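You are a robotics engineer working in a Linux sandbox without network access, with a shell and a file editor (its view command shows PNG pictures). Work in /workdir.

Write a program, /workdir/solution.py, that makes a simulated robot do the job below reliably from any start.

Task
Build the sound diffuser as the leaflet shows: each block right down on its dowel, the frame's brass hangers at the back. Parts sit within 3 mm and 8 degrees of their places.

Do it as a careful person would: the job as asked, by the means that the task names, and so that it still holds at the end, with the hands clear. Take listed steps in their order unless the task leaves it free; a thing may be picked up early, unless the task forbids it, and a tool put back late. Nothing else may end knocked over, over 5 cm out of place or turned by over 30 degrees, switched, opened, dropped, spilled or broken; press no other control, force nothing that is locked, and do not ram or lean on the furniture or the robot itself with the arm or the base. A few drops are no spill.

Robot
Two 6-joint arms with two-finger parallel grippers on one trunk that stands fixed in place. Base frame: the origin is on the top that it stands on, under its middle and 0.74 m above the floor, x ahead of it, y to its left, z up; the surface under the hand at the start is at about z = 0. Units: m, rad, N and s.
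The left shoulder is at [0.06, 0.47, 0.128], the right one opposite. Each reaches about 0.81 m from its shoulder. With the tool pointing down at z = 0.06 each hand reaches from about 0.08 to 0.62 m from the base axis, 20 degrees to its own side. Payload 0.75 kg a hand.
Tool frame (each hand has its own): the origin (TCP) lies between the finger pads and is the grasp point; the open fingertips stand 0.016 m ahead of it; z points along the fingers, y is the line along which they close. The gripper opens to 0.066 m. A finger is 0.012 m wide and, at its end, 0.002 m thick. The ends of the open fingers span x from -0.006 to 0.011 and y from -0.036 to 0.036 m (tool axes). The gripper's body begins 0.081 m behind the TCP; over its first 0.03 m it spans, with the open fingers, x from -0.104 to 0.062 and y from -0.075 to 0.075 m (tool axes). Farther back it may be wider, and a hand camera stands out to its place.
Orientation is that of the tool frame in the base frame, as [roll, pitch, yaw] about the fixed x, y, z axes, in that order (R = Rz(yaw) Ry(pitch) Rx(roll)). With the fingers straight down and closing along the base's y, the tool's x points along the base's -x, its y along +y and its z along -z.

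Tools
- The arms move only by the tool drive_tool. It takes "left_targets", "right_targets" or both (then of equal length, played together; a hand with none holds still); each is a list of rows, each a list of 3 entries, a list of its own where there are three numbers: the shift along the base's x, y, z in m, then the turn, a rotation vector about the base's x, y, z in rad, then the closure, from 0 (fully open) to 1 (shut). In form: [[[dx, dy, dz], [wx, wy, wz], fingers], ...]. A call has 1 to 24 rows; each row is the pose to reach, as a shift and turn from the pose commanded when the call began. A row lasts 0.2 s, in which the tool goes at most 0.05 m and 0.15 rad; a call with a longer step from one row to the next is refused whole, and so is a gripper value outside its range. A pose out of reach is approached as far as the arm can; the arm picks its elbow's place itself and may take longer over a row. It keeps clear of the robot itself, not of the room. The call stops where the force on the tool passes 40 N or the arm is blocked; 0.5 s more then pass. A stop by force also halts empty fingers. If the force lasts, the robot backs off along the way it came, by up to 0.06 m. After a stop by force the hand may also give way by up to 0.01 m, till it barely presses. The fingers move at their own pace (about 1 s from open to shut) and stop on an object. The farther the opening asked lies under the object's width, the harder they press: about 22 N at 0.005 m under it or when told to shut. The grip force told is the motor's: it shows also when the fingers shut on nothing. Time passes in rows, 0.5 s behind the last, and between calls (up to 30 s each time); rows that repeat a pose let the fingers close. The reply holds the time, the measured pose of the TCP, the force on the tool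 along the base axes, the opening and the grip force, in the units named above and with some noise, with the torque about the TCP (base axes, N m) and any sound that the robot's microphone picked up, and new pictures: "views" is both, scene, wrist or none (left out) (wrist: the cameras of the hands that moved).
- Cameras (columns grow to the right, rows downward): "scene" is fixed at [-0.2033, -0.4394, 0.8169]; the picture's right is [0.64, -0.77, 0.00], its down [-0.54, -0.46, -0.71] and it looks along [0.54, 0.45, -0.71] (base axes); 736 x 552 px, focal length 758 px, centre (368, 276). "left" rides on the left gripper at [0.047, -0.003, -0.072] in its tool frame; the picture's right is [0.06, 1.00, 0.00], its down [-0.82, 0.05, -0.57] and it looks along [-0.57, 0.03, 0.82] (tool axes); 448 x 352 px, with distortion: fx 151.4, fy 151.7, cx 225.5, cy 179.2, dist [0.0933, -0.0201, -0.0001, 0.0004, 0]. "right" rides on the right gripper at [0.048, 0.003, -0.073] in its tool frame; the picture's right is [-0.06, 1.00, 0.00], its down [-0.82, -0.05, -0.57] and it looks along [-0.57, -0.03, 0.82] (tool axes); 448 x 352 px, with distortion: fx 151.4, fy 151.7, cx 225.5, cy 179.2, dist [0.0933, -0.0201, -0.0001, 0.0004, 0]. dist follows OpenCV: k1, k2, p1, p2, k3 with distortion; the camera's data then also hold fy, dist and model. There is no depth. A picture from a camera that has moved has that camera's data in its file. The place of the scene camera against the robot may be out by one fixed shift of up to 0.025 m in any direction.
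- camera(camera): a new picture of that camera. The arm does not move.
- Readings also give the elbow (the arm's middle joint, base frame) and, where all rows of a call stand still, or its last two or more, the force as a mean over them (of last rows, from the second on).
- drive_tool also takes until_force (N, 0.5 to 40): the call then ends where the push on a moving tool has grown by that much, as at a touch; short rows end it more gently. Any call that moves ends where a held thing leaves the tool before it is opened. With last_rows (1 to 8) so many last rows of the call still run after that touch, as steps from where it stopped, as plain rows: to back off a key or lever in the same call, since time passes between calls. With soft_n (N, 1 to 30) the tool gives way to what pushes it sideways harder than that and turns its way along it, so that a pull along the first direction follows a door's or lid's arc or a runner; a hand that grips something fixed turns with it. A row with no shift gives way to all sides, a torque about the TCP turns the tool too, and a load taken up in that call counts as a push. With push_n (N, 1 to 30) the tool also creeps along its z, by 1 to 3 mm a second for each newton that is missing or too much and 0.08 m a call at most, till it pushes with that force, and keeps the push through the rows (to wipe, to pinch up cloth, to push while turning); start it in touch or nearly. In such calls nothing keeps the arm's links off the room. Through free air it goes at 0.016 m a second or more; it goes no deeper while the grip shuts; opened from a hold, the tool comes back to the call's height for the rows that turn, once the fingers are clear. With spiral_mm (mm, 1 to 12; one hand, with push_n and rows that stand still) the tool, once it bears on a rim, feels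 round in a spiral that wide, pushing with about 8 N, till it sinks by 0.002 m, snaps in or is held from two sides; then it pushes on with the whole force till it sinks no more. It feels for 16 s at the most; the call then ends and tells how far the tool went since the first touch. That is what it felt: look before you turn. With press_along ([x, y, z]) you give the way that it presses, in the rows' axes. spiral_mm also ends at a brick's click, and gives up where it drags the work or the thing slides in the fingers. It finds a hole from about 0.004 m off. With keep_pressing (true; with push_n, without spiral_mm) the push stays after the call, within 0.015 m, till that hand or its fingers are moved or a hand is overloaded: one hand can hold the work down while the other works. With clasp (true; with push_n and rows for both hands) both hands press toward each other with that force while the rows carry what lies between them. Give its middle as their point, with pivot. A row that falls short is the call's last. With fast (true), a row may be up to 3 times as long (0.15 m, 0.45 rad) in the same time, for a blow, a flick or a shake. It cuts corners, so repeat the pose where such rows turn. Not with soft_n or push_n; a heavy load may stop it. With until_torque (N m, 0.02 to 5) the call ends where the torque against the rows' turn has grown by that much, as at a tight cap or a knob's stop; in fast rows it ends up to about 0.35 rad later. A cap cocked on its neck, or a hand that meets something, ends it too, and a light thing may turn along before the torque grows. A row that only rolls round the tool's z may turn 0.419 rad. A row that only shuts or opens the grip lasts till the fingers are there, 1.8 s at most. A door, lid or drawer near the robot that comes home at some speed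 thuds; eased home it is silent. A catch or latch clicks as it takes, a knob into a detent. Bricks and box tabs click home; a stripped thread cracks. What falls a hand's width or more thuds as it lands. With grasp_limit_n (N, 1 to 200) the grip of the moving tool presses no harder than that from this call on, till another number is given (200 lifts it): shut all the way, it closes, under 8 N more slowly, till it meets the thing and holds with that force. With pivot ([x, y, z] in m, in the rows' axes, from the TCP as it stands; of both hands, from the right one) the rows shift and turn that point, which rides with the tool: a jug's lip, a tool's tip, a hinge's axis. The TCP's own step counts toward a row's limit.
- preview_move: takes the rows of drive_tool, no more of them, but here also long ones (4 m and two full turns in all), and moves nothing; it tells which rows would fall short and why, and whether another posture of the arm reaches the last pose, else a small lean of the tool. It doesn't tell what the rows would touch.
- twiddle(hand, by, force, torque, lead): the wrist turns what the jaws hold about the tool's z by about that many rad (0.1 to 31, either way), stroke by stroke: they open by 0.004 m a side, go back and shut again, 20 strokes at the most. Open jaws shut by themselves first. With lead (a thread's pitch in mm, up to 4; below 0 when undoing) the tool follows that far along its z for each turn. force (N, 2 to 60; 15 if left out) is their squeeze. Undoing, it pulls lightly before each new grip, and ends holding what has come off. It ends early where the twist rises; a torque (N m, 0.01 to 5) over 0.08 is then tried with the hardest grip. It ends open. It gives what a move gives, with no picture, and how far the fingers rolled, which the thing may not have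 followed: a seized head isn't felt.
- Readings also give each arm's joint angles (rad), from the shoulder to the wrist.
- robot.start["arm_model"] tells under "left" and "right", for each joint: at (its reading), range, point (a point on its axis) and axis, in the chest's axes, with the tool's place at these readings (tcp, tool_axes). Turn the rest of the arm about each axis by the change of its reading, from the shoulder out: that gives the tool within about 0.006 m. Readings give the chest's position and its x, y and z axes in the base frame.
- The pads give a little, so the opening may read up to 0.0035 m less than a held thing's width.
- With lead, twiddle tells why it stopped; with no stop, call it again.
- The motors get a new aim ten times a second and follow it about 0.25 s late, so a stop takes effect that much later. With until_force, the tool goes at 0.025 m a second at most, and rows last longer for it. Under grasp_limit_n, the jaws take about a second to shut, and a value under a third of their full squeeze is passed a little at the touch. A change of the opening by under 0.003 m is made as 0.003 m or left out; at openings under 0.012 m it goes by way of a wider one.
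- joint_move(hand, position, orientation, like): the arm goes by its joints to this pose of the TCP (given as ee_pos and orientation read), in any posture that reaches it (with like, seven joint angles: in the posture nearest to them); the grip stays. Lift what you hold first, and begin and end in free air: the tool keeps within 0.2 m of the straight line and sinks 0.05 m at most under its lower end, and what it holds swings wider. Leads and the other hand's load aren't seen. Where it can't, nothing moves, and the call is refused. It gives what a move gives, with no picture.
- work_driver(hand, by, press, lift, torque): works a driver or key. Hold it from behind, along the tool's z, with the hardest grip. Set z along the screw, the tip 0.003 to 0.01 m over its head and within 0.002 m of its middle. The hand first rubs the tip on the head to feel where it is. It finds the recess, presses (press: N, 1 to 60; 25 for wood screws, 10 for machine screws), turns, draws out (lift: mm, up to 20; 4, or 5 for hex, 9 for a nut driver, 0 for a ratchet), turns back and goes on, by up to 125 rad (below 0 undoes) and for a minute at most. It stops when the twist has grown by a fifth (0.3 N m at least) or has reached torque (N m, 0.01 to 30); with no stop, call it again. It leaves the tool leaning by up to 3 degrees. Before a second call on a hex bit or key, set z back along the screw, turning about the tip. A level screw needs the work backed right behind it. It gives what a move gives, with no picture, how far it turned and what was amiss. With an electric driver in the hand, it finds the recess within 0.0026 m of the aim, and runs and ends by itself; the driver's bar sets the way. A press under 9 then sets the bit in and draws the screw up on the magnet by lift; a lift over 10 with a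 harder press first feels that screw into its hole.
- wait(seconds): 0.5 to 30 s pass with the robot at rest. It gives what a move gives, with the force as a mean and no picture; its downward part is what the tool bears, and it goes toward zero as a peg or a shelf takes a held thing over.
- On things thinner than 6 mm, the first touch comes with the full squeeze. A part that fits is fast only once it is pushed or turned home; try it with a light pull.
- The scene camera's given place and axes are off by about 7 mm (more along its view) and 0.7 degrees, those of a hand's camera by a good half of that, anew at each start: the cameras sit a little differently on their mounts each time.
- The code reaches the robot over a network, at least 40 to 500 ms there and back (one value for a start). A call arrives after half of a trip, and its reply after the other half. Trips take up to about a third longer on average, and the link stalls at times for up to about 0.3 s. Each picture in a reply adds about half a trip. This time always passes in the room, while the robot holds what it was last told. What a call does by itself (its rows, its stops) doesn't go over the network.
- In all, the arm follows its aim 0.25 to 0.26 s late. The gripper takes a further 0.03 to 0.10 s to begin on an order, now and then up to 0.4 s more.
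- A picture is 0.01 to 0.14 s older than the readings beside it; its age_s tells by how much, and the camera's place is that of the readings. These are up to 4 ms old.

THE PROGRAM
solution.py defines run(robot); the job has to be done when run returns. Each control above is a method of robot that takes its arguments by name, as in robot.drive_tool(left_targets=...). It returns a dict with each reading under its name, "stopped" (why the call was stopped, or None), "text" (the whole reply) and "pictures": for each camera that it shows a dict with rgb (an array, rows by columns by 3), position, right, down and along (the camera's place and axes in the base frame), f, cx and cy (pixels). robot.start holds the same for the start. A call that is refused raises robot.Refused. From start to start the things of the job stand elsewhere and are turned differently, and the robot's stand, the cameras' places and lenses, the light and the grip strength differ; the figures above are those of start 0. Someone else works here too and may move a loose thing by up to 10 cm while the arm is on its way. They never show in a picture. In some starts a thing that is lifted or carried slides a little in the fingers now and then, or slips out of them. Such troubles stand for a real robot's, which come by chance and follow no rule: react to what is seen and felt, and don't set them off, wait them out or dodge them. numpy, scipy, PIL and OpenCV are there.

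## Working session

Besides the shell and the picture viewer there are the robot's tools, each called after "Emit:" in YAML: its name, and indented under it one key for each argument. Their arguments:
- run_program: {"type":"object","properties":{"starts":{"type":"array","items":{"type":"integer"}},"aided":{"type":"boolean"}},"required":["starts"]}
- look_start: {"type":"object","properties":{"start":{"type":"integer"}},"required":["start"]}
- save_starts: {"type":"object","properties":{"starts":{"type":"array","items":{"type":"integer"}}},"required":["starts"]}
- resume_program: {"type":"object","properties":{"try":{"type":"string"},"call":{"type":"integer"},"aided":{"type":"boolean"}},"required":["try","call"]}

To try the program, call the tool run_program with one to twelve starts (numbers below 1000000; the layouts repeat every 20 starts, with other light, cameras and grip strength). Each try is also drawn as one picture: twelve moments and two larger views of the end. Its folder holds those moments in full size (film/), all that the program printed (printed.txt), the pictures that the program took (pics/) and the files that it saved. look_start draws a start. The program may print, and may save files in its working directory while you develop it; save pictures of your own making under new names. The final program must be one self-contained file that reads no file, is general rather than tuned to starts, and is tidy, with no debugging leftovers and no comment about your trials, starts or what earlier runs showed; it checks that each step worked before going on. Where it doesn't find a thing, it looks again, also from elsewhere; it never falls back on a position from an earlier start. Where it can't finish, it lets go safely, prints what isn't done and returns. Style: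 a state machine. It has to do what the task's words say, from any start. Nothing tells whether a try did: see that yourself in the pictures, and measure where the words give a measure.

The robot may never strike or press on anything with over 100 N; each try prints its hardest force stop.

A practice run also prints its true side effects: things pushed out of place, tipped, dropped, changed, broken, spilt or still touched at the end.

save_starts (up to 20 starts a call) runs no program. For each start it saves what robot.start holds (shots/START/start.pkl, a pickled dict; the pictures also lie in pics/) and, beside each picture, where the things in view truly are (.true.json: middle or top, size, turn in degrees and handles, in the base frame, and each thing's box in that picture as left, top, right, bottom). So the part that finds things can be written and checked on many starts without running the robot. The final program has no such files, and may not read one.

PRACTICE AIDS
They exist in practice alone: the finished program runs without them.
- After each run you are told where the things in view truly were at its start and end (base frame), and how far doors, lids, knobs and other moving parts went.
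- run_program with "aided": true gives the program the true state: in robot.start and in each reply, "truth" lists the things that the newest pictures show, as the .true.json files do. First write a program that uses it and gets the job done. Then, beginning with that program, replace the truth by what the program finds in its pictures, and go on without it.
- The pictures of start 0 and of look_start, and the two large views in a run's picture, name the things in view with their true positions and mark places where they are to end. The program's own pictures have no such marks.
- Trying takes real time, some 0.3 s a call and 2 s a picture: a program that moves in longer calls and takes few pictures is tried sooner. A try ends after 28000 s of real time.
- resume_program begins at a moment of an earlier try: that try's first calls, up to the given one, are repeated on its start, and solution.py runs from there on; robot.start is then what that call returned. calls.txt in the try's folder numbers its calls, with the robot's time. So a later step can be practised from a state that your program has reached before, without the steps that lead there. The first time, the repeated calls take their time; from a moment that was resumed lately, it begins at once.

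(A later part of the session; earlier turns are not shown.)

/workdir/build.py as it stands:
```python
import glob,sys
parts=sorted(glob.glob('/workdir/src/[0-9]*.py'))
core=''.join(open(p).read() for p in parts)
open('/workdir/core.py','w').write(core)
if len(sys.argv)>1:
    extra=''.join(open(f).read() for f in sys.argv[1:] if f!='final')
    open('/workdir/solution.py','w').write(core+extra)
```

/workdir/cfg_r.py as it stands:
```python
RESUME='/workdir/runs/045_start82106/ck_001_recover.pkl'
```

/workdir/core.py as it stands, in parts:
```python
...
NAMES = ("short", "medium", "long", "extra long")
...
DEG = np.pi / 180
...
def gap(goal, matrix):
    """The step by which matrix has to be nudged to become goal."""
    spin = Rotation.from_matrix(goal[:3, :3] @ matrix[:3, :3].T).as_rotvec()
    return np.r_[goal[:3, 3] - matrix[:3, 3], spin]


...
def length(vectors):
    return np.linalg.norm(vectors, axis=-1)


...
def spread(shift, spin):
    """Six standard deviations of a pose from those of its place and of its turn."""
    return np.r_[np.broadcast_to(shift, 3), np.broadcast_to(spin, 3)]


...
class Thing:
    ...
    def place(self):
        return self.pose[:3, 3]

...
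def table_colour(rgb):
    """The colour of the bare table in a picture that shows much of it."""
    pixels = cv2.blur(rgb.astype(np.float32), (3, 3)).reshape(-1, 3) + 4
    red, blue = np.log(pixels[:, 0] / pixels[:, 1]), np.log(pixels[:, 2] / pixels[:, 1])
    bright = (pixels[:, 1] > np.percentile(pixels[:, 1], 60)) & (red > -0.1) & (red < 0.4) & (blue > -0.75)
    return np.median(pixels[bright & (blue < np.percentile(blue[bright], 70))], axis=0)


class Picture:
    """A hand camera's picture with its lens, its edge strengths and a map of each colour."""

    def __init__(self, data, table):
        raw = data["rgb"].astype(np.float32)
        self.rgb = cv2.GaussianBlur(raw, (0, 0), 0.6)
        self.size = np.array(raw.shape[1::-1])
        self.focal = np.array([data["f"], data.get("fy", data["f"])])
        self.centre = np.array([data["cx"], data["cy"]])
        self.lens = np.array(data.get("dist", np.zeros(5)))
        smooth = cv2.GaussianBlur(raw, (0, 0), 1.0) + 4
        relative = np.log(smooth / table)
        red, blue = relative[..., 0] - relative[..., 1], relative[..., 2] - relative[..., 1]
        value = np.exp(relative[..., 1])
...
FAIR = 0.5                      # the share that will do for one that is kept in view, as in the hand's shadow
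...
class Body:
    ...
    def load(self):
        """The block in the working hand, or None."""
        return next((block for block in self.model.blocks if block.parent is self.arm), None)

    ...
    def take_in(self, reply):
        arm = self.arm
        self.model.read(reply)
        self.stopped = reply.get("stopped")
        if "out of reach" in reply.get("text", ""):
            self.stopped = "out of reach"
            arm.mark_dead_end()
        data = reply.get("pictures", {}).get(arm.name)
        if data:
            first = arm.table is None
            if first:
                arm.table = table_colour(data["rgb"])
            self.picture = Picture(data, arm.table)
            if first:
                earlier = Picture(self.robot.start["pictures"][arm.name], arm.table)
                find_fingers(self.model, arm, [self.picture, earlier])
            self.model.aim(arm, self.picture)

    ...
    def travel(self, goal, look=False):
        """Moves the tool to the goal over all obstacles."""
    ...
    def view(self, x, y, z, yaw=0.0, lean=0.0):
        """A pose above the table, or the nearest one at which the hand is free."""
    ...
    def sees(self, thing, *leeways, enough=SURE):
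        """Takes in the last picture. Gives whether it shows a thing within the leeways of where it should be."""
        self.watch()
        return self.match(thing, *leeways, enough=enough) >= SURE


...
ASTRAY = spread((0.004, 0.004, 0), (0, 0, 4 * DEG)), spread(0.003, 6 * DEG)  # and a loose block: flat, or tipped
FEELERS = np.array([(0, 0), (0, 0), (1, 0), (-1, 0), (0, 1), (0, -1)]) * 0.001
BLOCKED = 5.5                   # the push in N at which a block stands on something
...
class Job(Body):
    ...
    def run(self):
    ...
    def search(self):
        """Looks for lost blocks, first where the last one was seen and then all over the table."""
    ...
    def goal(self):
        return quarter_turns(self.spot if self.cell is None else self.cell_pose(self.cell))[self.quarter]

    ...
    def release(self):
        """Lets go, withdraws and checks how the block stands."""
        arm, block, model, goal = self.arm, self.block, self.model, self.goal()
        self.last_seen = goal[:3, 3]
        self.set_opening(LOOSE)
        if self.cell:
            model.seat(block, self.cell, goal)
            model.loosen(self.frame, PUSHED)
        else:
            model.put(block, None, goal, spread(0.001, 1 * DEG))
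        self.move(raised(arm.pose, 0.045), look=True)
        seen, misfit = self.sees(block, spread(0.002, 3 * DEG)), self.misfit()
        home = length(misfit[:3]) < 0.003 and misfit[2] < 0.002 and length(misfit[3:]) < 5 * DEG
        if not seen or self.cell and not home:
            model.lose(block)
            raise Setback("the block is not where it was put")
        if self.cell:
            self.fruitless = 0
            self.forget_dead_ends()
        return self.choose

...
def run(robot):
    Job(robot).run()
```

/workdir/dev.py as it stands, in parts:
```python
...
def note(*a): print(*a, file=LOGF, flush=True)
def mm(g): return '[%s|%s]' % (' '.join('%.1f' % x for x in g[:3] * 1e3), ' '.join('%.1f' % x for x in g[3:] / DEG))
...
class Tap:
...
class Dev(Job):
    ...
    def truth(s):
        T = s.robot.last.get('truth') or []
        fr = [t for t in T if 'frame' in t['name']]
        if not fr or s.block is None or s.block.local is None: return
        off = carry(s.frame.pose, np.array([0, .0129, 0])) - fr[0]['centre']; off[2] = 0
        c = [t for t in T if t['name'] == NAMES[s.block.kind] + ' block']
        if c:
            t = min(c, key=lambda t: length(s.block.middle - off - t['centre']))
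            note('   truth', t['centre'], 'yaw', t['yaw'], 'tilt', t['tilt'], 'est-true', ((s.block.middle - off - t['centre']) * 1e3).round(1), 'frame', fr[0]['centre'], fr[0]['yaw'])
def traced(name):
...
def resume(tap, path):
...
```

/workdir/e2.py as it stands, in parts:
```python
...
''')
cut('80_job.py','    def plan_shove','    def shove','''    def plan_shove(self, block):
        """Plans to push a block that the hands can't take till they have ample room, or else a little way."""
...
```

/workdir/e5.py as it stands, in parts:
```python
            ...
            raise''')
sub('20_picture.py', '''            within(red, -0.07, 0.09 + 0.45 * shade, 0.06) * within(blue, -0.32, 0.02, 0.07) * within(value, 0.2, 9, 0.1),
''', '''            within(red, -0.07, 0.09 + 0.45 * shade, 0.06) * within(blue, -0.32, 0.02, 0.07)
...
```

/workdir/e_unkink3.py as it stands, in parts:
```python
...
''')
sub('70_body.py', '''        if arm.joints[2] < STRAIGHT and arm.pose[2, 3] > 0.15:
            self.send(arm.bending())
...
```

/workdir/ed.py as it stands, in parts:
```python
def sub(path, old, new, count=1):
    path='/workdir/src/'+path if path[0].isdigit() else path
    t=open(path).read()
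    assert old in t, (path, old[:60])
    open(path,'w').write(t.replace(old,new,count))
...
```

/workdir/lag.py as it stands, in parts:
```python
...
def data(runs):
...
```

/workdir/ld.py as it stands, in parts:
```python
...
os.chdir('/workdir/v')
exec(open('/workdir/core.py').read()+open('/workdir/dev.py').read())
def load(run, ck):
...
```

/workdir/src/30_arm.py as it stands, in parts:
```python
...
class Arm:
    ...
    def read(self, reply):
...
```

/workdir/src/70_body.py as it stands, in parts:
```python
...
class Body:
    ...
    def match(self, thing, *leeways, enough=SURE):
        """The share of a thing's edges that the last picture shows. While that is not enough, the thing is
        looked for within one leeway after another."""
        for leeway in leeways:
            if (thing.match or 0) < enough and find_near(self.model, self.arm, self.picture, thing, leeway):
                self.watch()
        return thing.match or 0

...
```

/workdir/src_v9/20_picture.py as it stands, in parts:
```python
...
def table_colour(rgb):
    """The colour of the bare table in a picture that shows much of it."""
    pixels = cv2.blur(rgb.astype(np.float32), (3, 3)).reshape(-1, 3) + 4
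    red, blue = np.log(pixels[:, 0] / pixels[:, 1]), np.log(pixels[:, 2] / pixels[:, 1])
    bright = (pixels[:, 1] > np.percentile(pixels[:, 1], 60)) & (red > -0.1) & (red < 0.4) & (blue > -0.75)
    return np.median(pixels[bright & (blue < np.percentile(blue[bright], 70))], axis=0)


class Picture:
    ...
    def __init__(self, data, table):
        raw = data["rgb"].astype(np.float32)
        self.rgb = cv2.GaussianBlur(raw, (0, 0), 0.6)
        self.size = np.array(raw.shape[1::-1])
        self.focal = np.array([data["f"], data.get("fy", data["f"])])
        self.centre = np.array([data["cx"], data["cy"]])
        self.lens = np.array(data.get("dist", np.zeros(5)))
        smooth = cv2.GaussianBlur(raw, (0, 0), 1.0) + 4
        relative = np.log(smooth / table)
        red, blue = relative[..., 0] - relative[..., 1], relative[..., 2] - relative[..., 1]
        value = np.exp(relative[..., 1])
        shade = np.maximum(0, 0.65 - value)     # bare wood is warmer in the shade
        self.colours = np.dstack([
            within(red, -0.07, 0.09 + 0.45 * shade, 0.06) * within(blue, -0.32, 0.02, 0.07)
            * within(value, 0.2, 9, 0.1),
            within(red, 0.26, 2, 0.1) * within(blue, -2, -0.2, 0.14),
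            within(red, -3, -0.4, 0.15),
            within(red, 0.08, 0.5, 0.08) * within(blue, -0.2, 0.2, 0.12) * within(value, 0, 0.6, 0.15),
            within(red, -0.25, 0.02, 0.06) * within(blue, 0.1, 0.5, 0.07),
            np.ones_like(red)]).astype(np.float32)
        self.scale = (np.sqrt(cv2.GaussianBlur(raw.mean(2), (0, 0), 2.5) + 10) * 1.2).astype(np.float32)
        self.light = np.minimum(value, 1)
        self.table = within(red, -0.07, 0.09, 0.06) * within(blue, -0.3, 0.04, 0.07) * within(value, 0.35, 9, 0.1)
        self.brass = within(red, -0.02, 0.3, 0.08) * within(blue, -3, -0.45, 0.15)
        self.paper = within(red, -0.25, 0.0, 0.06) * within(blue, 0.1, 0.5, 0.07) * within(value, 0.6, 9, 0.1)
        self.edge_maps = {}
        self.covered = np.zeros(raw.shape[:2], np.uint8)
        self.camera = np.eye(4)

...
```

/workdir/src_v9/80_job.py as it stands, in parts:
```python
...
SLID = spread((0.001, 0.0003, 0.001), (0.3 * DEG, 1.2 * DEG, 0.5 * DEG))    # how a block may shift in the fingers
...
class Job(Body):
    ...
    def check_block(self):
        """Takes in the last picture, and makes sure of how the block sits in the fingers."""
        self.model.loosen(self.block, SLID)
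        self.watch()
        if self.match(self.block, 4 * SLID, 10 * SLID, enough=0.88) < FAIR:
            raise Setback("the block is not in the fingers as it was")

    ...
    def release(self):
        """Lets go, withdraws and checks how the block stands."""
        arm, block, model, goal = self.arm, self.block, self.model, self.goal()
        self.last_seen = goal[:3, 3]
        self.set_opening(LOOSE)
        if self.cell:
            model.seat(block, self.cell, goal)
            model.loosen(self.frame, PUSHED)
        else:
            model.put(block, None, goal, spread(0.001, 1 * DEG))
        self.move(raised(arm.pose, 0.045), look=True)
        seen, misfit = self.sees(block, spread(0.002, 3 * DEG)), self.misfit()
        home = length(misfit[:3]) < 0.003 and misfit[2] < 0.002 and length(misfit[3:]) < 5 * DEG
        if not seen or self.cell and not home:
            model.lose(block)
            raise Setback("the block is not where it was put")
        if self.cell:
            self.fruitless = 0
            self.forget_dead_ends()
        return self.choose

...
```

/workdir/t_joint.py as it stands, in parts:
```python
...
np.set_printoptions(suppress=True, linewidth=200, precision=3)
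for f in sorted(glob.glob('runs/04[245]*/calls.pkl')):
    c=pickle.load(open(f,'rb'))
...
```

```bash
cd /workdir && cat > n2.py <<'EOF'
import glob,cv2,numpy as np,os,pickle
from core import *
from PIL import Image
rows=[]
for d in sorted(glob.glob('shots/*'))+sorted(glob.glob('runs/0[3-5]*')):
    for side in ('left','right'):
        f=d+'/pics/000_%s.png'%side
        if not os.path.exists(f): continue
        rgb=np.array(Image.open(f).convert('RGB'))
        try: t=table_colour(rgb)
        except Exception: continue
        g=rgb.astype(np.float32); m=cv2.GaussianBlur(g,(0,0),1.5); r=g-cv2.GaussianBlur(g,(0,0),1.0)
        v=m.mean(2); gx=np.hypot(cv2.Sobel(v,-1,1,0),cv2.Sobel(v,-1,0,1))/8
        k=(v>12)&(v<=100)&(gx<0.6)
        rows.append((t[1],d,side,t.round(),round(float(np.median(abs(r[k]))*1.48),2),'finger',np.median(v[300:340,20:80]).round(1),'sat',(rgb.max(2)>253).mean().round(2)))
rows.sort(key=lambda r:r[0])
print(len(rows))
for r in rows[:22]+rows[22:-10:30]+rows[-10:]: print(*r[1:])
EOF
python3 n2.py
```

```text
384
runs/052_start6003 left [57. 52. 41.] 0.55 finger 2.2 sat 0.0
runs/053_start6003 left [57. 52. 41.] 0.55 finger 2.2 sat 0.0
runs/035_start2029 left [112.  91.  71.] 1.1 finger 7.2 sat 0.0
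shots/100012 left [114. 102.  82.] 1.15 finger 11.6 sat 0.0
shots/1 left [118. 109.  93.] 1.08 finger 15.0 sat 0.0
shots/100023 left [128. 110.  84.] 0.84 finger 10.8 sat 0.0
runs/035_start2016 left [130. 111.  87.] 0.93 finger 3.1 sat 0.0
runs/037_start31586 left [132. 112.  84.] 0.6 finger 5.4 sat 0.0
shots/100032 right [126. 113.  87.] 1.43 finger 6.6 sat 0.0
shots/100029 left [125. 114. 101.] 0.72 finger 13.8 sat 0.0
shots/100036 left [132. 114.  90.] 0.69 finger 3.1 sat 0.0
shots/100034 left [136. 116.  88.] 1.86 finger 15.6 sat 0.0
runs/037_start31530 left [132. 116.  95.] 1.42 finger 14.8 sat 0.0
shots/100030 left [128. 116.  92.] 0.68 finger 15.1 sat 0.0
shots/100037 left [132. 116.  94.] 1.71 finger 13.5 sat 0.0
shots/100031 left [120. 117. 108.] 0.78 finger 13.7 sat 0.0
shots/100013 left [131. 118. 102.] 1.89 finger 15.0 sat 0.0
runs/052_start6009 left [132. 118. 100.] 1.17 finger 15.6 sat 0.0
runs/035_start2015 left [133. 119.  98.] 0.64 finger 14.5 sat 0.0
runs/031_start50 left [137. 120. 103.] 0.62 finger 14.9 sat 0.0
runs/039_start5016 left [137. 120.  92.] 0.97 finger 17.1 sat 0.0
runs/040_start5016 left [137. 120.  92.] 0.97 finger 17.1 sat 0.0
runs/041_start5016 left [137. 120.  92.] 0.97 finger 17.1 sat 0.0
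runs/051_start83417 left [137. 128. 112.] 0.94 finger 15.9 sat 0.0
runs/045_start81910 left [148. 136. 118.] 1.15 finger 15.8 sat 0.0
runs/051_start83503 left [158. 141. 111.] 0.88 finger 9.6 sat 0.0
runs/051_start83910 left [161. 146. 114.] 1.01 finger 24.2 sat 0.0
runs/052_start6008 left [180. 150. 113.] 0.5 finger 3.8 sat 0.0
runs/042_start70903 left [169. 153. 122.] 1.37 finger 21.4 sat 0.0
shots/100000 left [186. 157. 123.] 1.03 finger 3.2 sat 0.0
runs/039_start5016 right [185. 160. 116.] 1.49 finger 10.1 sat 0.0
runs/042_start70506 right [176. 163. 137.] 0.72 finger 13.2 sat 0.0
runs/045_start81002 right [192. 167. 133.] 1.5 finger 17.1 sat 0.01
runs/051_start83712 right [207. 176. 133.] 1.45 finger 12.1 sat 0.0
runs/039_start5019 left [207. 187. 155.] 1.23 finger 6.4 sat 0.0
runs/042_start70613 left [211. 190. 161.] 0.55 finger 26.9 sat 0.07
runs/036_start2103 right [213. 190. 150.] 0.77 finger 23.7 sat 0.02
shots/100027 right [217. 191. 151.] 0.55 finger 21.4 sat 0.02
runs/039_start5010 right [206. 191. 158.] 1.35 finger 18.7 sat 0.0
runs/052_start6000 right [209. 193. 162.] 1.64 finger 17.6 sat 0.01
runs/042_start70305 right [218. 194. 147.] 0.82 finger 18.8 sat 0.03
runs/037_start31442 right [210. 195. 162.] 1.16 finger 21.2 sat 0.0
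runs/044_start2208 right [217. 200. 162.] 1.02 finger 25.4 sat 0.01
runs/038_start5004 right [233. 207. 173.] 1.73 finger 21.1 sat 0.09
```

```bash
cd /workdir && cat > n3.py <<'EOF'
import glob,re,numpy as np
rel=[];held=[]
for f in sorted(glob.glob('runs/0[3-5]*/log.txt')):
    if int(f[5:8])<34: continue
    L=open(f).read().split('\n'); st=None
    for i,l in enumerate(L):
        if l.startswith('== '): st=l.split()[1]
        if 'WATCH' in l:
            m=re.search(r'\*([SMLXsmlx])(\d+)',l)
            nxt=' '.join(L[i+1:i+4])
            if st=='release' and m and m.group(1).isupper() and 'WATCH' not in L[i+1]:
                rel.append((int(m.group(2)),m.group(1),f[5:-8],l.split()[0],'SETBACK' in nxt))
            if st in('insert','press','bring','grasp','set_down') and m and 'held' in l and 'WATCH' not in L[i+1]:
                held.append((int(m.group(2)),m.group(1),st,f[5:-8],l.split()[0],'SETBACK' in L[i+1]))
rel.sort();held.sort()
print(len(rel),np.percentile([r[0] for r in rel],[0.1,1,5,25,50]))
for r in rel[:25]: print(r)
held=[h for h in held if '6003' not in h[3]]
print(len(held),np.percentile([r[0] for r in held],[0.1,1,5,25,50]))
for r in held[:30]: print(r)
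EOF
python3 n3.py; grep -c "not where it was put" runs/0[3-5]*/log.txt | grep -v ":0"; cat src/00_head.py | sed -n 1,60p; sed -n 1,80p src/30_arm.py
```

```text
1284 [54.528 73.83  79.    89.    93.   ]
(44, 'M', '053_start6003', '434', True)
(50, 'M', '053_start6003', '183', True)
(66, 'S', '042_start70116', '110', False)
(67, 'L', '035_start2029', '196', False)
(69, 'M', '042_start70214', '105', False)
(70, 'M', '037_start31586', '120', False)
(70, 'M', '053_start6003', '152', False)
(70, 'X', '035_start2029', '232', False)
(71, 'L', '034_start6', '277', False)
(71, 'M', '042_start70116', '141', False)
(72, 'L', '042_start70116', '282', False)
(72, 'S', '053_start6003', '89', False)
(73, 'L', '035_start2029', '214', False)
(74, 'L', '045_start81816', '222', False)
(74, 'M', '034_start12', '253', False)
(74, 'M', '051_start83116', '108', False)
(75, 'L', '045_start81515', '228', False)
(75, 'L', '045_start82008', '235', False)
(75, 'M', '036_start2114', '110', False)
(75, 'X', '034_start17', '418', False)
(76, 'L', '037_start31586', '228', False)
(76, 'L', '042_start70214', '211', False)
(76, 'L', '042_start70506', '217', False)
(76, 'L', '042_start71109', '227', False)
(76, 'M', '042_start70305', '120', False)
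7852 [61. 67. 75. 87. 92.]
(13, 'x', 'bring', '035_start2016', '285', True)
(52, 'x', 'grasp', '044_start2204', '726', False)
(57, 'l', 'insert', '035_start2029', '203', False)
(59, 'l', 'insert', '037_start31442', '212', False)
(60, 'l', 'bring', '035_start2029', '202', False)
(60, 's', 'press', '042_start70116', '108', False)
(60, 's', 'set_down', '044_start2213', '147', False)
(61, 'l', 'insert', '035_start2029', '205', False)
(61, 'l', 'insert', '042_start70116', '273', False)
(61, 'l', 'insert', '042_start70214', '203', False)
(61, 'l', 'insert', '042_start70903', '216', False)
(61, 'l', 'press', '035_start2018', '244', False)
(61, 'm', 'press', '042_start71201', '115', False)
(61, 's', 'press', '042_start70305', '62', False)
(62, 'l', 'insert', '045_start81411', '215', False)
(62, 'l', 'insert', '051_start83306', '214', False)
(62, 'l', 'insert', '051_start83306', '216', False)
(62, 'l', 'insert', '051_start83306', '220', False)
(62, 'l', 'press', '042_start70305', '227', False)
(62, 'x', 'insert', '045_start81310', '356', False)
(62, 'x', 'press', '035_start2029', '300', False)
(63, 'l', 'insert', '044_start2208', '497', False)
(63, 'l', 'press', '035_start2029', '212', False)
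(63, 'l', 'press', '042_start70116', '280', False)
(63, 's', 'bring', '036_start2114', '24', True)
(64, 'l', 'insert', '034_start6', '269', False)
(64, 'l', 'insert', '042_start71018', '215', False)
(64, 'l', 'insert', '045_start81310', '213', False)
(64, 'l', 'press', '042_start71109', '225', False)
(64, 'm', 'press', '042_start70116', '139', False)
runs/053_start6003/log.txt:2
"""Builds the sound diffuser: eighteen blocks go on the dowels of a frame, shortest first.

The arms' readings are only roughly true, so all fine work is done by sight. Each picture of a hand
camera is matched against the edges of the frame, the blocks and the fingers, and one Kalman filter
keeps the places of the things together with the errors of the arms and of the cameras' mounts.
"""
import contextlib
import itertools

import cv2
import numpy as np
from scipy.spatial.transform import Rotation

# The kinds of block in the order of the leaflet's steps, and its view from above (back row first).
SHORT, MEDIUM, LONG, EXTRA = range(4)
NAMES = ("short", "medium", "long", "extra long")
LENGTHS = (0.030, 0.055, 0.080, 0.105)
LEAFLET = ((EXTRA, MEDIUM, LONG, SHORT, EXTRA, MEDIUM),
           (SHORT, LONG, EXTRA, MEDIUM, SHORT, LONG),
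           (MEDIUM, EXTRA, SHORT, LONG, MEDIUM, SHORT))

# Colours: those of the four kinds (bare wood looks like a short block), then the frame's, then any.
WOOD, GREY, ANY = SHORT, 4, 5

# Sizes of the parts in m. The frame's x runs along its rows, its y towards the hangers.
HALF, BEVEL = 0.019, 0.00015
PITCH = 0.0391
FRAME_OUTER = np.array([0.1299, 0.0711])
FRAME_INNER = np.array([0.1180, 0.0593])
FLOOR_Z, RIM_Z = 0.015, 0.025
DOWEL, DOWEL_RADIUS = 0.016, 0.0038
TRAY_Z = 0.004

# The outline of a finger in tool axes, y counted from its pad: knuckle, both corners of the tip, root.
FINGER = np.array([[0.0174, 0.0212, -0.0277], [0.0087, 0.0002, 0.0179],
                   [-0.0011, -0.0002, 0.0169], [-0.0243, 0.0063, -0.0453]])
PAD = np.array([0.003, 0.0, 0.008])     # the middle of the pads' touch on a block
FULL_OPENING = 0.066

DEG = np.pi / 180
UP = np.array([0.0, 0.0, 1.0])


# ---------------------------------------------------------------- poses

def turn(vector):
    """The rotation matrix of a rotation vector."""
    return cv2.Rodrigues(np.asarray(vector, float))[0]


def pose(rotation=None, place=None):
    matrix = np.eye(4)
    if rotation is not None:
        matrix[:3, :3] = rotation
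    if place is not None:
        matrix[:3, 3] = place
    return matrix


def upright(x, y, z, yaw):


# ---------------------------------------------------------------- the arms

JOINTS = [0, 1, 3, 4, 5, 6]     # of the seven readings, those that move
# What is expected of the numbers behind the joints' trailing (see Arm.trailing), and their standard deviations.
TRAIL = np.r_[np.zeros(6), (2.3, 2.5, 4.5, 2.2, 2.8, 2.2), (23, 5), (48, 10, 50, 30), (0, 0, -5, 0, 0, 0)] * 1e-3
TRAIL_DOUBT = np.r_[np.full(6, 6), (1, 2, 2, 1, 1, 1), (8, 8), (20, 30, 25, 35), (3, 3, 4, 10, 10, 10)] * 1e-3
SCATTER = spread(0.0006, 0.002)     # how far from its command the tool happens to land
IDLE = np.array([0.0007, 0.001, 0.001, 0.0012, 0.001, 0.0025])  # smaller turns of a joint are left out
DOWN = np.diag([-1.0, 1.0, -1.0])
WRIST = 0.2                     # from the wrist to the TCP
FOLDED, REACH = 0.175, 0.594    # from the shoulder to the wrist: the least, and short of a straight elbow
STRAIGHT = 0.2                  # the reading of a straight elbow; under it, the elbow is bent the wrong way


def pointing(yaw, lean):
    """The tool pointing down, but leaning so that its camera goes down and outwards."""
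    return turn(UP * yaw) @ turn((0, -lean, 0)) @ DOWN


def wrist_of(tool):
    return tool[:3, 3] - WRIST * tool[:3, 2]


class Arm:
    """One arm: its chain, its readings, and what the filter has learnt of their errors."""
    parent = None

    def __init__(self, name, start):
        self.name = name
        model, chest = start["arm_model"][name], np.array(start["chest position"])
        self.zero = np.array(model["at"])[JOINTS]
        self.limits = np.array(model["range"])[JOINTS] + (0.1, -0.1)
        self.limits[3], self.limits[4, 0] = (-2.5, 2.5), 0.14       # the wrist must not flip over
        self.wrist_stop = model["range"][JOINTS[4]][1]
        self.dead_ends = []             # places of the wrist at which the arm has got no further
        self.points = np.array(model["point"])[JOINTS] + chest
        self.axes = unit(np.array(model["axis"])[JOINTS])
        self.home = pose(Rotation.from_matrix(np.array(model["tool_axes"]).T).as_matrix(), model["tcp"] + chest)
        self.shoulder = self.points[1]
        self.side = np.sign(self.shoulder[1])
        self.bound = abs(self.shoulder[1]) + 0.06       # how far out to its side the elbow may go
        self.errors = np.zeros(9)       # six offsets of the joints, and the sag of three under their load
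        self.slack = np.zeros(6)        # what these leave unexplained near the present pose
        self.mount = None               # the camera in tool axes
        self.table = None               # the table's colour to this camera
        self.slots = None
        self.registered = False         # whether its camera has seen the frame
        self.joints = self.zero
        self.opening = FULL_OPENING
        self.force = np.zeros(3)
        self.pose = np.eye(4)
        self.read(start)
        self.command = self.chain(self.joints)[0]       # the pose that the robot was last told
        if length(gap(pose(DOWN), self.command)[3:]) < 0.08:
            self.command[:3, :3] = DOWN
        self.closure = 0.0
        self.trail, self.trail_covariance = TRAIL, np.diag(TRAIL_DOUBT ** 2)
        self.heading = np.zeros(6)      # the way that each joint went last; 0 if it was left idle
        self.way = None                 # the postures at which the last move began and was to end

    def chain(self, joints):
        """The tool's pose as the joints' readings give it, and how it changes with each joint."""
        link, axes, points = np.eye(4), [], []
        for axis, point, angle in zip(self.axes, self.points, joints - self.zero):
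            axes.append(link[:3, :3] @ axis)
            points.append(carry(link, point))
            rotation = turn(axis * angle)
            link = link @ pose(rotation, point - rotation @ point)
        tool = link @ self.home
        return tool, np.r_[np.cross(axes, tool[:3, 3] - points).T, np.transpose(axes)]

    def loads(self, joints):
        """Maps the errors to the joints: each has an offset, and three sag with their lever."""
        levers = self.chain(joints)[1][2]
        return np.c_[np.eye(6), np.diag(levers)[:, [1, 2, 4]]]

    def true_chain(self, joints):
        """The tool's true pose at these readings, and how it changes with each joint."""
```

```bash
cd /workdir && cat > e_gain.py <<'EOF'
from ed import *
sub('20_picture.py','''class Picture:
    """A hand camera's picture with its lens, its edge strengths and a map of each colour."""

    def __init__(self, data, table):
        raw = data["rgb"].astype(np.float32)
''','''def brightening(rgb):
    """The gain that brings a dark camera's pictures up to a common brightness, as far as their grain allows."""
    raw = rgb.astype(np.float32)
    grain = np.median(abs(raw - cv2.GaussianBlur(raw, (0, 0), 1.0)))
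    return float(max(1, min(165 / table_colour(raw)[1], 1.4 / (grain + 0.01))))


class Picture:
    """A hand camera's picture with its lens, its edge strengths and a map of each colour."""

    def __init__(self, data, gain, table):
        raw = data["rgb"].astype(np.float32) * gain
''')
sub('30_arm.py','''        self.table = None               # the table's colour to this camera
''','''        self.gain = self.table = None   # how much its pictures are brightened, and the table's colour in them
''')
sub('70_body.py','''                arm.table = table_colour(data["rgb"])
            self.picture = Picture(data, arm.table)
            if first:
                earlier = Picture(self.robot.start["pictures"][arm.name], arm.table)
''','''                arm.gain = brightening(data["rgb"])
                arm.table = table_colour(data["rgb"] * arm.gain)
            self.picture = Picture(data, arm.gain, arm.table)
            if first:
                earlier = Picture(self.robot.start["pictures"][arm.name], arm.gain, arm.table)
''')
sub('80_job.py','''        seen, misfit = self.sees(block, spread(0.002, 3 * DEG)), self.misfit()
        home = length(misfit[:3]) < 0.003 and misfit[2] < 0.002 and length(misfit[3:]) < 5 * DEG
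''','''        seen = self.sees(block, SETTLED)
        if not seen:
            self.travel(self.view(*goal[:2, 3], goal[2, 3] + block.length + 0.11), look=True)
            seen = self.sees(block, SETTLED)
        misfit = self.misfit()
        home = length(misfit[:3]) < 0.003 and misfit[2] < 0.002 and length(misfit[3:]) < 5 * DEG
''')
sub('80_job.py','''FEELERS = ''','''SETTLED = spread(0.002, 3 * DEG)                                            # and one that has just been let go
FEELERS = ''')
EOF
python3 e_gain.py && python3 build.py && cat > n4.py <<'EOF'
import glob,cv2,numpy as np,os
from core import *
from PIL import Image
rows=[]
for d in sorted(glob.glob('runs/0[3-5]*')):
    for side in ('left','right'):
        fs=sorted(glob.glob(d+'/pics/*_%s.png'%side))
        if len(fs)<3: continue
        rgb=np.array(Image.open(fs[1]).convert('RGB')); raw=rgb.astype(np.float32)
        rows.append((table_colour(rgb)[1].round(),os.path.basename(d),side,np.median(abs(raw - cv2.GaussianBlur(raw, (0, 0), 1.0))).round(2),round(brightening(rgb),2)))
rows.sort()
for r in rows[:22]+rows[22::15]: print(*r)
print(np.percentile([r[3] for r in rows],[0,10,50,90,100]))
EOF
python3 n4.py
```

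```text
61.0 052_start6003 left 0.48 2.72
61.0 053_start6003 left 0.48 2.72
108.0 035_start2029 left 1.02 1.36
108.0 039_start5016 left 1.03 1.35
108.0 040_start5016 left 1.03 1.35
108.0 041_start5016 left 1.03 1.35
113.0 037_start31586 left 0.65 1.46
117.0 031_start50 left 0.72 1.41
119.0 035_start2016 left 1.03 1.35
119.0 039_start5013 left 0.66 1.39
127.0 037_start31570 left 1.17 1.19
130.0 031_start56 left 1.05 1.27
130.0 051_start83213 left 1.11 1.25
131.0 047_start36 left 0.91 1.26
132.0 038_start5001 left 0.85 1.25
133.0 051_start82106 right 0.72 1.24
133.0 052_start6009 left 1.19 1.16
134.0 042_start70410 left 0.98 1.23
134.0 047_start82106 right 0.72 1.23
135.0 036_start2100 right 1.46 1.0
135.0 045_start82106 left 1.58 1.0
135.0 048_start82106 left 1.6 1.0
135.0 051_start82106 left 1.6 1.0
141.0 045_start81310 left 1.13 1.17
147.0 032_start1001 right 1.04 1.12
150.0 032_start1005 right 1.24 1.1
152.0 038_start5003 left 1.36 1.02
156.0 035_start2011 left 1.02 1.06
159.0 035_start2029 right 1.12 1.04
161.0 045_start81719 right 0.74 1.03
164.0 035_start2012 right 0.75 1.0
167.0 032_start1004 right 0.98 1.0
169.0 039_start5015 right 1.18 1.0
174.0 037_start31463 right 0.86 1.0
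179.0 036_start2107 left 0.73 1.0
184.0 032_start1002 right 0.81 1.0
191.0 037_start31484 right 1.11 1.0
196.0 042_start70700 right 1.53 1.0
[0.47999999 0.72000003 1.02999997 1.57300005 1.79999995]
```

```bash
cd /workdir && ls runs/053_start6003/ck_* | tr '\n' ' ' | sed 's#runs/053_start6003/##g'; cat > rpg.py <<'EOF'
# replay with a gain and extra noise: rpg.py RUN ck last gain noise [dim]
import sys,pickle,os,glob
gain,noise=float(sys.argv[4]),float(sys.argv[5]); dim=float(sys.argv[6]) if len(sys.argv)>6 else 1
out='/workdir/v/g_%s_%s_%s'%(sys.argv[2],sys.argv[4],sys.argv[5]); os.makedirs(out,exist_ok=True); os.chdir(out)
exec(open('/workdir/core.py').read()+open('/workdir/dev.py').read())
d='/workdir/runs/'+sys.argv[1]
calls=pickle.load(open(d+'/calls.pkl','rb'))
k=int(sys.argv[2].split('_')[1]); last=int(sys.argv[3]); rng=np.random.default_rng(0)
for c in calls[k:last+1]:
    for p in c[2].get('pictures',{}).values():
        n=cv2.GaussianBlur(rng.normal(size=p['rgb'].shape),(0,0),0.4); n/=n.std()
        p['rgb']=np.clip(p['rgb']*dim+n*noise,0,255).round().astype(np.uint8)
        g=p['rgb'].astype(np.float32); grain=np.median(abs(g-cv2.GaussianBlur(g,(0,0),1.0)))
tap=Tap(None,[calls[k][2]]+calls[k+1:last+1]); job=resume(tap,d+'/'+sys.argv[2]+'.pkl')
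for a in job.arms:
    a.gain=gain if a.name=='left' else 1; a.table=(a.table-4)*a.gain*dim+4
try: job.run()
except AttributeError as e: pass
print('gain',gain,'noise',noise,'grain',grain)
import re
for l in open('log.txt'):
    if 'WATCH' in l: print(' ',l.split()[0],re.search(r'F\d+',l).group(0) if re.search(r'F\d+',l) else '',re.search(r'\*\w+',l).group(0) if '*' in l else '',end=';')
    elif 'truth' in l: print('\n  ',l[l.index('est-true'):l.index('frame')],end='')
    elif 'SETBACK' in l or 'SEATED' in l: print('\n  ',l.strip(),end='')
print()
EOF
nproc; for a in "1 0" "2.7 0" "1 2.6" "1.6 2.6" "2.7 2.6"; do (python3 rpg.py 053_start6003 ck_152_choose 164 $a > v/g_$(echo $a|tr ' ' _).txt 2>&1 &) ; done; sleep 45; cat v/g_*.txt
```

```text
ck_022_search.pkl ck_067_choose.pkl ck_072_bring.pkl ck_078_choose.pkl ck_083_bring.pkl ck_089_choose.pkl ck_095_bring.pkl ck_101_choose.pkl ck_106_bring.pkl ck_114_choose.pkl ck_119_bring.pkl ck_124_choose.pkl ck_130_bring.pkl ck_138_choose.pkl ck_144_bring.pkl ck_152_choose.pkl ck_157_bring.pkl ck_164_recover.pkl ck_166_bring.pkl ck_172_recover.pkl ck_175_bring.pkl ck_183_recover.pkl ck_187_search.pkl ck_230_choose.pkl ck_235_bring.pkl ck_243_choose.pkl ck_248_bring.pkl ck_256_choose.pkl ck_262_bring.pkl ck_272_recover.pkl ck_274_bring.pkl ck_275_recover.pkl ck_277_bring.pkl ck_278_recover.pkl ck_279_bring.pkl ck_280_recover.pkl ck_281_bring.pkl ck_282_recover.pkl ck_285_recover.pkl ck_288_search.pkl ck_335_choose.pkl ck_340_bring.pkl ck_342_recover.pkl ck_344_bring.pkl ck_346_recover.pkl ck_348_bring.pkl ck_351_recover.pkl ck_352_bring.pkl ck_358_choose.pkl ck_363_bring.pkl ck_370_recover.pkl ck_372_bring.pkl ck_373_recover.pkl ck_375_bring.pkl ck_376_recover.pkl ck_377_bring.pkl ck_383_choose.pkl ck_388_bring.pkl ck_398_recover.pkl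 ck_400_bring.pkl ck_402_recover.pkl ck_404_bring.pkl ck_407_recover.pkl ck_410_search.pkl ck_421_choose.pkl ck_426_bring.pkl ck_434_recover.pkl ck_437_search.pkl ck_481_choose.pkl ck_486_bring.pkl ck_494_recover.pkl ck_495_bring.pkl ck_496_recover.pkl ck_497_bring.pkl ck_498_recover.pkl ck_499_bring.pkl 2
```

```bash
cd /workdir && sleep 30; cat v/g_*.txt; pgrep -f rpg.py | wc -l
```

```text
gain 1.6 noise 2.6 grain 1.4542108
  153 F80 *m91;  154 F77 *m80;  155 F82 *m82;  157 F74 *m94;
   est-true [ 3.4  0.2 -0.3]   158 F63 *m75;  159 F59 *m63;  162 F67 *m54;  164 F67 *m52;
   est-true [ 2.1 -0.8 -0.9] 
Setback: the block is not in the fingers as it was
gain 1.0 noise 0.0 grain 0.4192009
  153 F78 *m84;  154 F79 *m85;  155 F87 *m95;  157 F83 *m93;
   est-true [ 3.6  0.2 -0.3]   158 F59 *m76;  159 F57 *m67;  162 F68 *m56;  164 F68 *m48;
   SETBACK press the block is not in the fingers as it was
Setback: the block is not in the fingers as it was
gain 1.0 noise 2.6 grain 1.4542108
  153 F76 *m86;  154 F72 *m77;  155 F81 *m85;  157 F71 *m92;
   est-true [ 3.5  0.2 -0.3]   158 F60 *m68;  159 F57 *m54;  162 F65 *m46;
   SETBACK insert the block is not in the fingers as it was
gain 2.7 noise 0.0 grain 0.4192009
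  153 F85 *m86;  154 F82 *m89;  155 F87 *m95;  157 F85 *m97;
   est-true [ 3.6  0.2 -0.3]   158 F60 *m86;  159 F61 *m80;  162 F69 *m69;  164 F73 *m61;
   est-true [ 2.  -0.6 -0.8] 
gain 2.7 noise 2.6 grain 1.4542108
  153 F82 *m94;  154 F78 *m83;  155 F82 *m88;  157 F74 *m95;
   est-true [ 3.3  0.2 -0.3]   158 F65 *m78;  159 F60 *m69;  162 F67 *m61;  164 F69 *m56;
   est-true [ 2.1 -0.9 -0.9] 
0
```

```bash
cd /workdir && python3 -c "
import cv2,numpy as np
fs=['runs/053_start6003/pics/000_left.png','runs/053_start6003/pics/000_right.png','runs/035_start2029/pics/000_left.png','runs/038_start5004/pics/000_right.png','shots/100012/pics/000_left.png','shots/3/pics/000_left.png']
ims=[cv2.imread(f) for f in fs]
for f,i in zip(fs,ims): print(f,i.mean().round(1),np.percentile(i.mean(2),[50,90,98,99.5]).round())
cv2.imwrite('v/m.png',np.vstack([np.hstack(ims[:3]),np.hstack(ims[3:])]))"
```

```text
runs/053_start6003/pics/000_left.png 27.8 [25. 63. 70. 72.]
runs/053_start6003/pics/000_right.png 94.2 [ 75. 182. 213. 224.]
runs/035_start2029/pics/000_left.png 56.5 [ 53. 116. 136. 141.]
runs/038_start5004/pics/000_right.png 116.8 [104. 230. 248. 254.]
shots/100012/pics/000_left.png 59.0 [ 50. 127. 154. 159.]
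shots/3/pics/000_left.png 87.6 [ 80. 178. 198. 205.]
```

View /workdir/v/m.png

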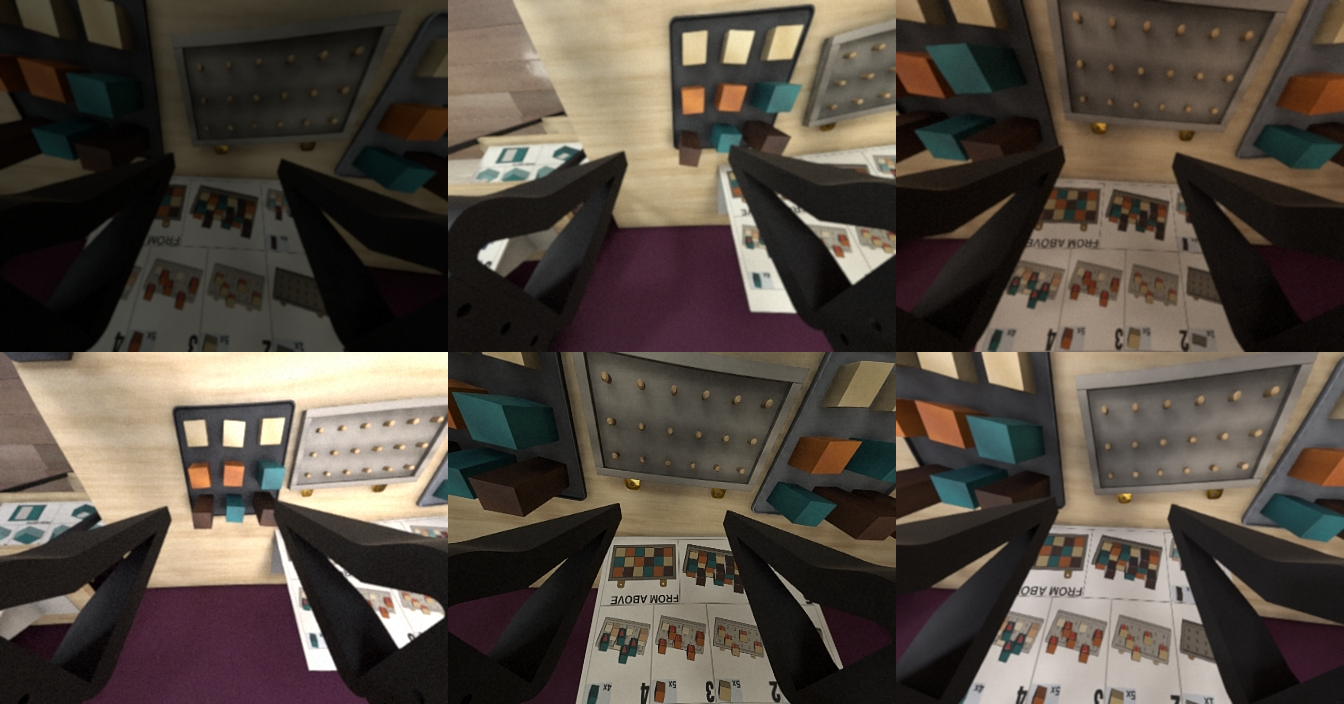

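```bash
cd /workdir && cp src_v9/20_picture.py src_v9/30_arm.py src_v9/70_body.py src/ && cat > e_gain2.py <<'EOF'
from ed import *
sub('20_picture.py','''    return np.median(pixels[bright & (blue < np.percentile(blue[bright], 70))], axis=0)
''','''    return np.median(pixels[bright & (blue < np.percentile(blue[bright], 70))], axis=0) - 4
''')
sub('20_picture.py','''        raw = data["rgb"].astype(np.float32)
''','''        gain = max(1.0, 150 / float(table[1]))      # a dark camera is brightened
        raw = data["rgb"].astype(np.float32) * gain
''')
sub('20_picture.py','''np.log(smooth / table)''','''np.log(smooth / (table * gain + 4))''')
sub('80_job.py','''        if self.match(self.block, 4 * SLID, 10 * SLID, enough=0.88) < FAIR:
''','''        if self.match(self.block, 4 * SLID, 10 * SLID, enough=0.88) < FAIR - 0.04 * self.fumbles:
''')
sub('80_job.py','''        """Takes in the last picture, and makes sure of how the block sits in the fingers."""
''','''        """Takes in the last picture, and makes sure of how the block sits in the fingers. After a setback with
        it a poorer likeness has to do: its foot may be in deep shade."""
''')
sub('80_job.py','''        """Lets go, withdraws and checks how the block stands."""
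''','''        """Lets go, withdraws and checks how the block stands, if need be from a second place."""
''')
EOF
python3 e_gain2.py && python3 build.py && diff -r src src_v9; sed -i 's/a.gain=gain if a.name==.left. else 1; a.table=(a.table-4)\*a.gain\*dim+4/a.table=(a.table-4)*dim/' rpg.py && python3 rpg.py 053_start6003 ck_152_choose 164 1 0 & cd /workdir; sleep 3; python3 rpg.py 053_start6003 ck_175_bring 183 1 0; wait
```

```text
diff -r src/20_picture.py src_v9/20_picture.py
15c15
<     return np.median(pixels[bright & (blue < np.percentile(blue[bright], 70))], axis=0) - 4
---
>     return np.median(pixels[bright & (blue < np.percentile(blue[bright], 70))], axis=0)
22,23c22
<         gain = max(1.0, 150 / float(table[1]))      # a dark camera is brightened
<         raw = data["rgb"].astype(np.float32) * gain
---
>         raw = data["rgb"].astype(np.float32)
30c29
<         relative = np.log(smooth / (table * gain + 4))
---
>         relative = np.log(smooth / table)
diff -r src/80_job.py src_v9/80_job.py
8d7
< SETTLED = spread(0.002, 3 * DEG)                                            # and one that has just been let go
406,407c405
<         """Takes in the last picture, and makes sure of how the block sits in the fingers. After a setback with
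<         it a poorer likeness has to do: its foot may be in deep shade."""
---
>         """Takes in the last picture, and makes sure of how the block sits in the fingers."""
410c408
<         if self.match(self.block, 4 * SLID, 10 * SLID, enough=0.88) < FAIR - 0.04 * self.fumbles:
---
>         if self.match(self.block, 4 * SLID, 10 * SLID, enough=0.88) < FAIR:
485c483
<         """Lets go, withdraws and checks how the block stands, if need be from a second place."""
---
>         """Lets go, withdraws and checks how the block stands."""
495,499c493
<         seen = self.sees(block, SETTLED)
<         if not seen:
<             self.travel(self.view(*goal[:2, 3], goal[2, 3] + block.length + 0.11), look=True)
<             seen = self.sees(block, SETTLED)
<         misfit = self.misfit()
---
>         seen, misfit = self.sees(block, spread(0.002, 3 * DEG)), self.misfit()
gain 1.0 noise 0.0 grain 0.4192009
  153 F85 *m86;  154 F82 *m89;  155 F87 *m95;  157 F85 *m97;
   est-true [ 3.6  0.2 -0.3]   158 F60 *m84;  159 F61 *m81;  162 F69 *m69;  164 F73 *m61;
   est-true [ 2.  -0.6 -0.8] 
gain 1.0 noise 0.0 grain 0.4434021
  176 F70 *m86;  177 F68 *m85;  179 F67 *m76;  181 F72 *m65;
   est-true [ 0.9 -0.8 -0.8]   183 F70 *M62;
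   est-true [ 0.9 -0.6 -0.4] 
   SEATED (0, 1) [0.6 -0.0 0.6|0.3 0.0 0.5]
```

```bash
cd /workdir && cat > cfg_second.py <<'EOF'
class Second(Dev):
    flip = False
    def sees(s, thing, *leeways, **k):
        r = super().sees(thing, *leeways, **k)
        if leeways and leeways[0] is SETTLED and len(s.frame.seated) % 2:
            s.flip = not s.flip
            note('   LOOK', 1 if s.flip else 2, NAMES[thing.kind], s.cell, thing.match, mm(gap(thing.pose, s.goal())))
            if s.flip: return False
        return r
JOB = Second
EOF
python3 build.py dev.py cfg_second.py && python3 -c "import solution"
```

```text
(no output)
```

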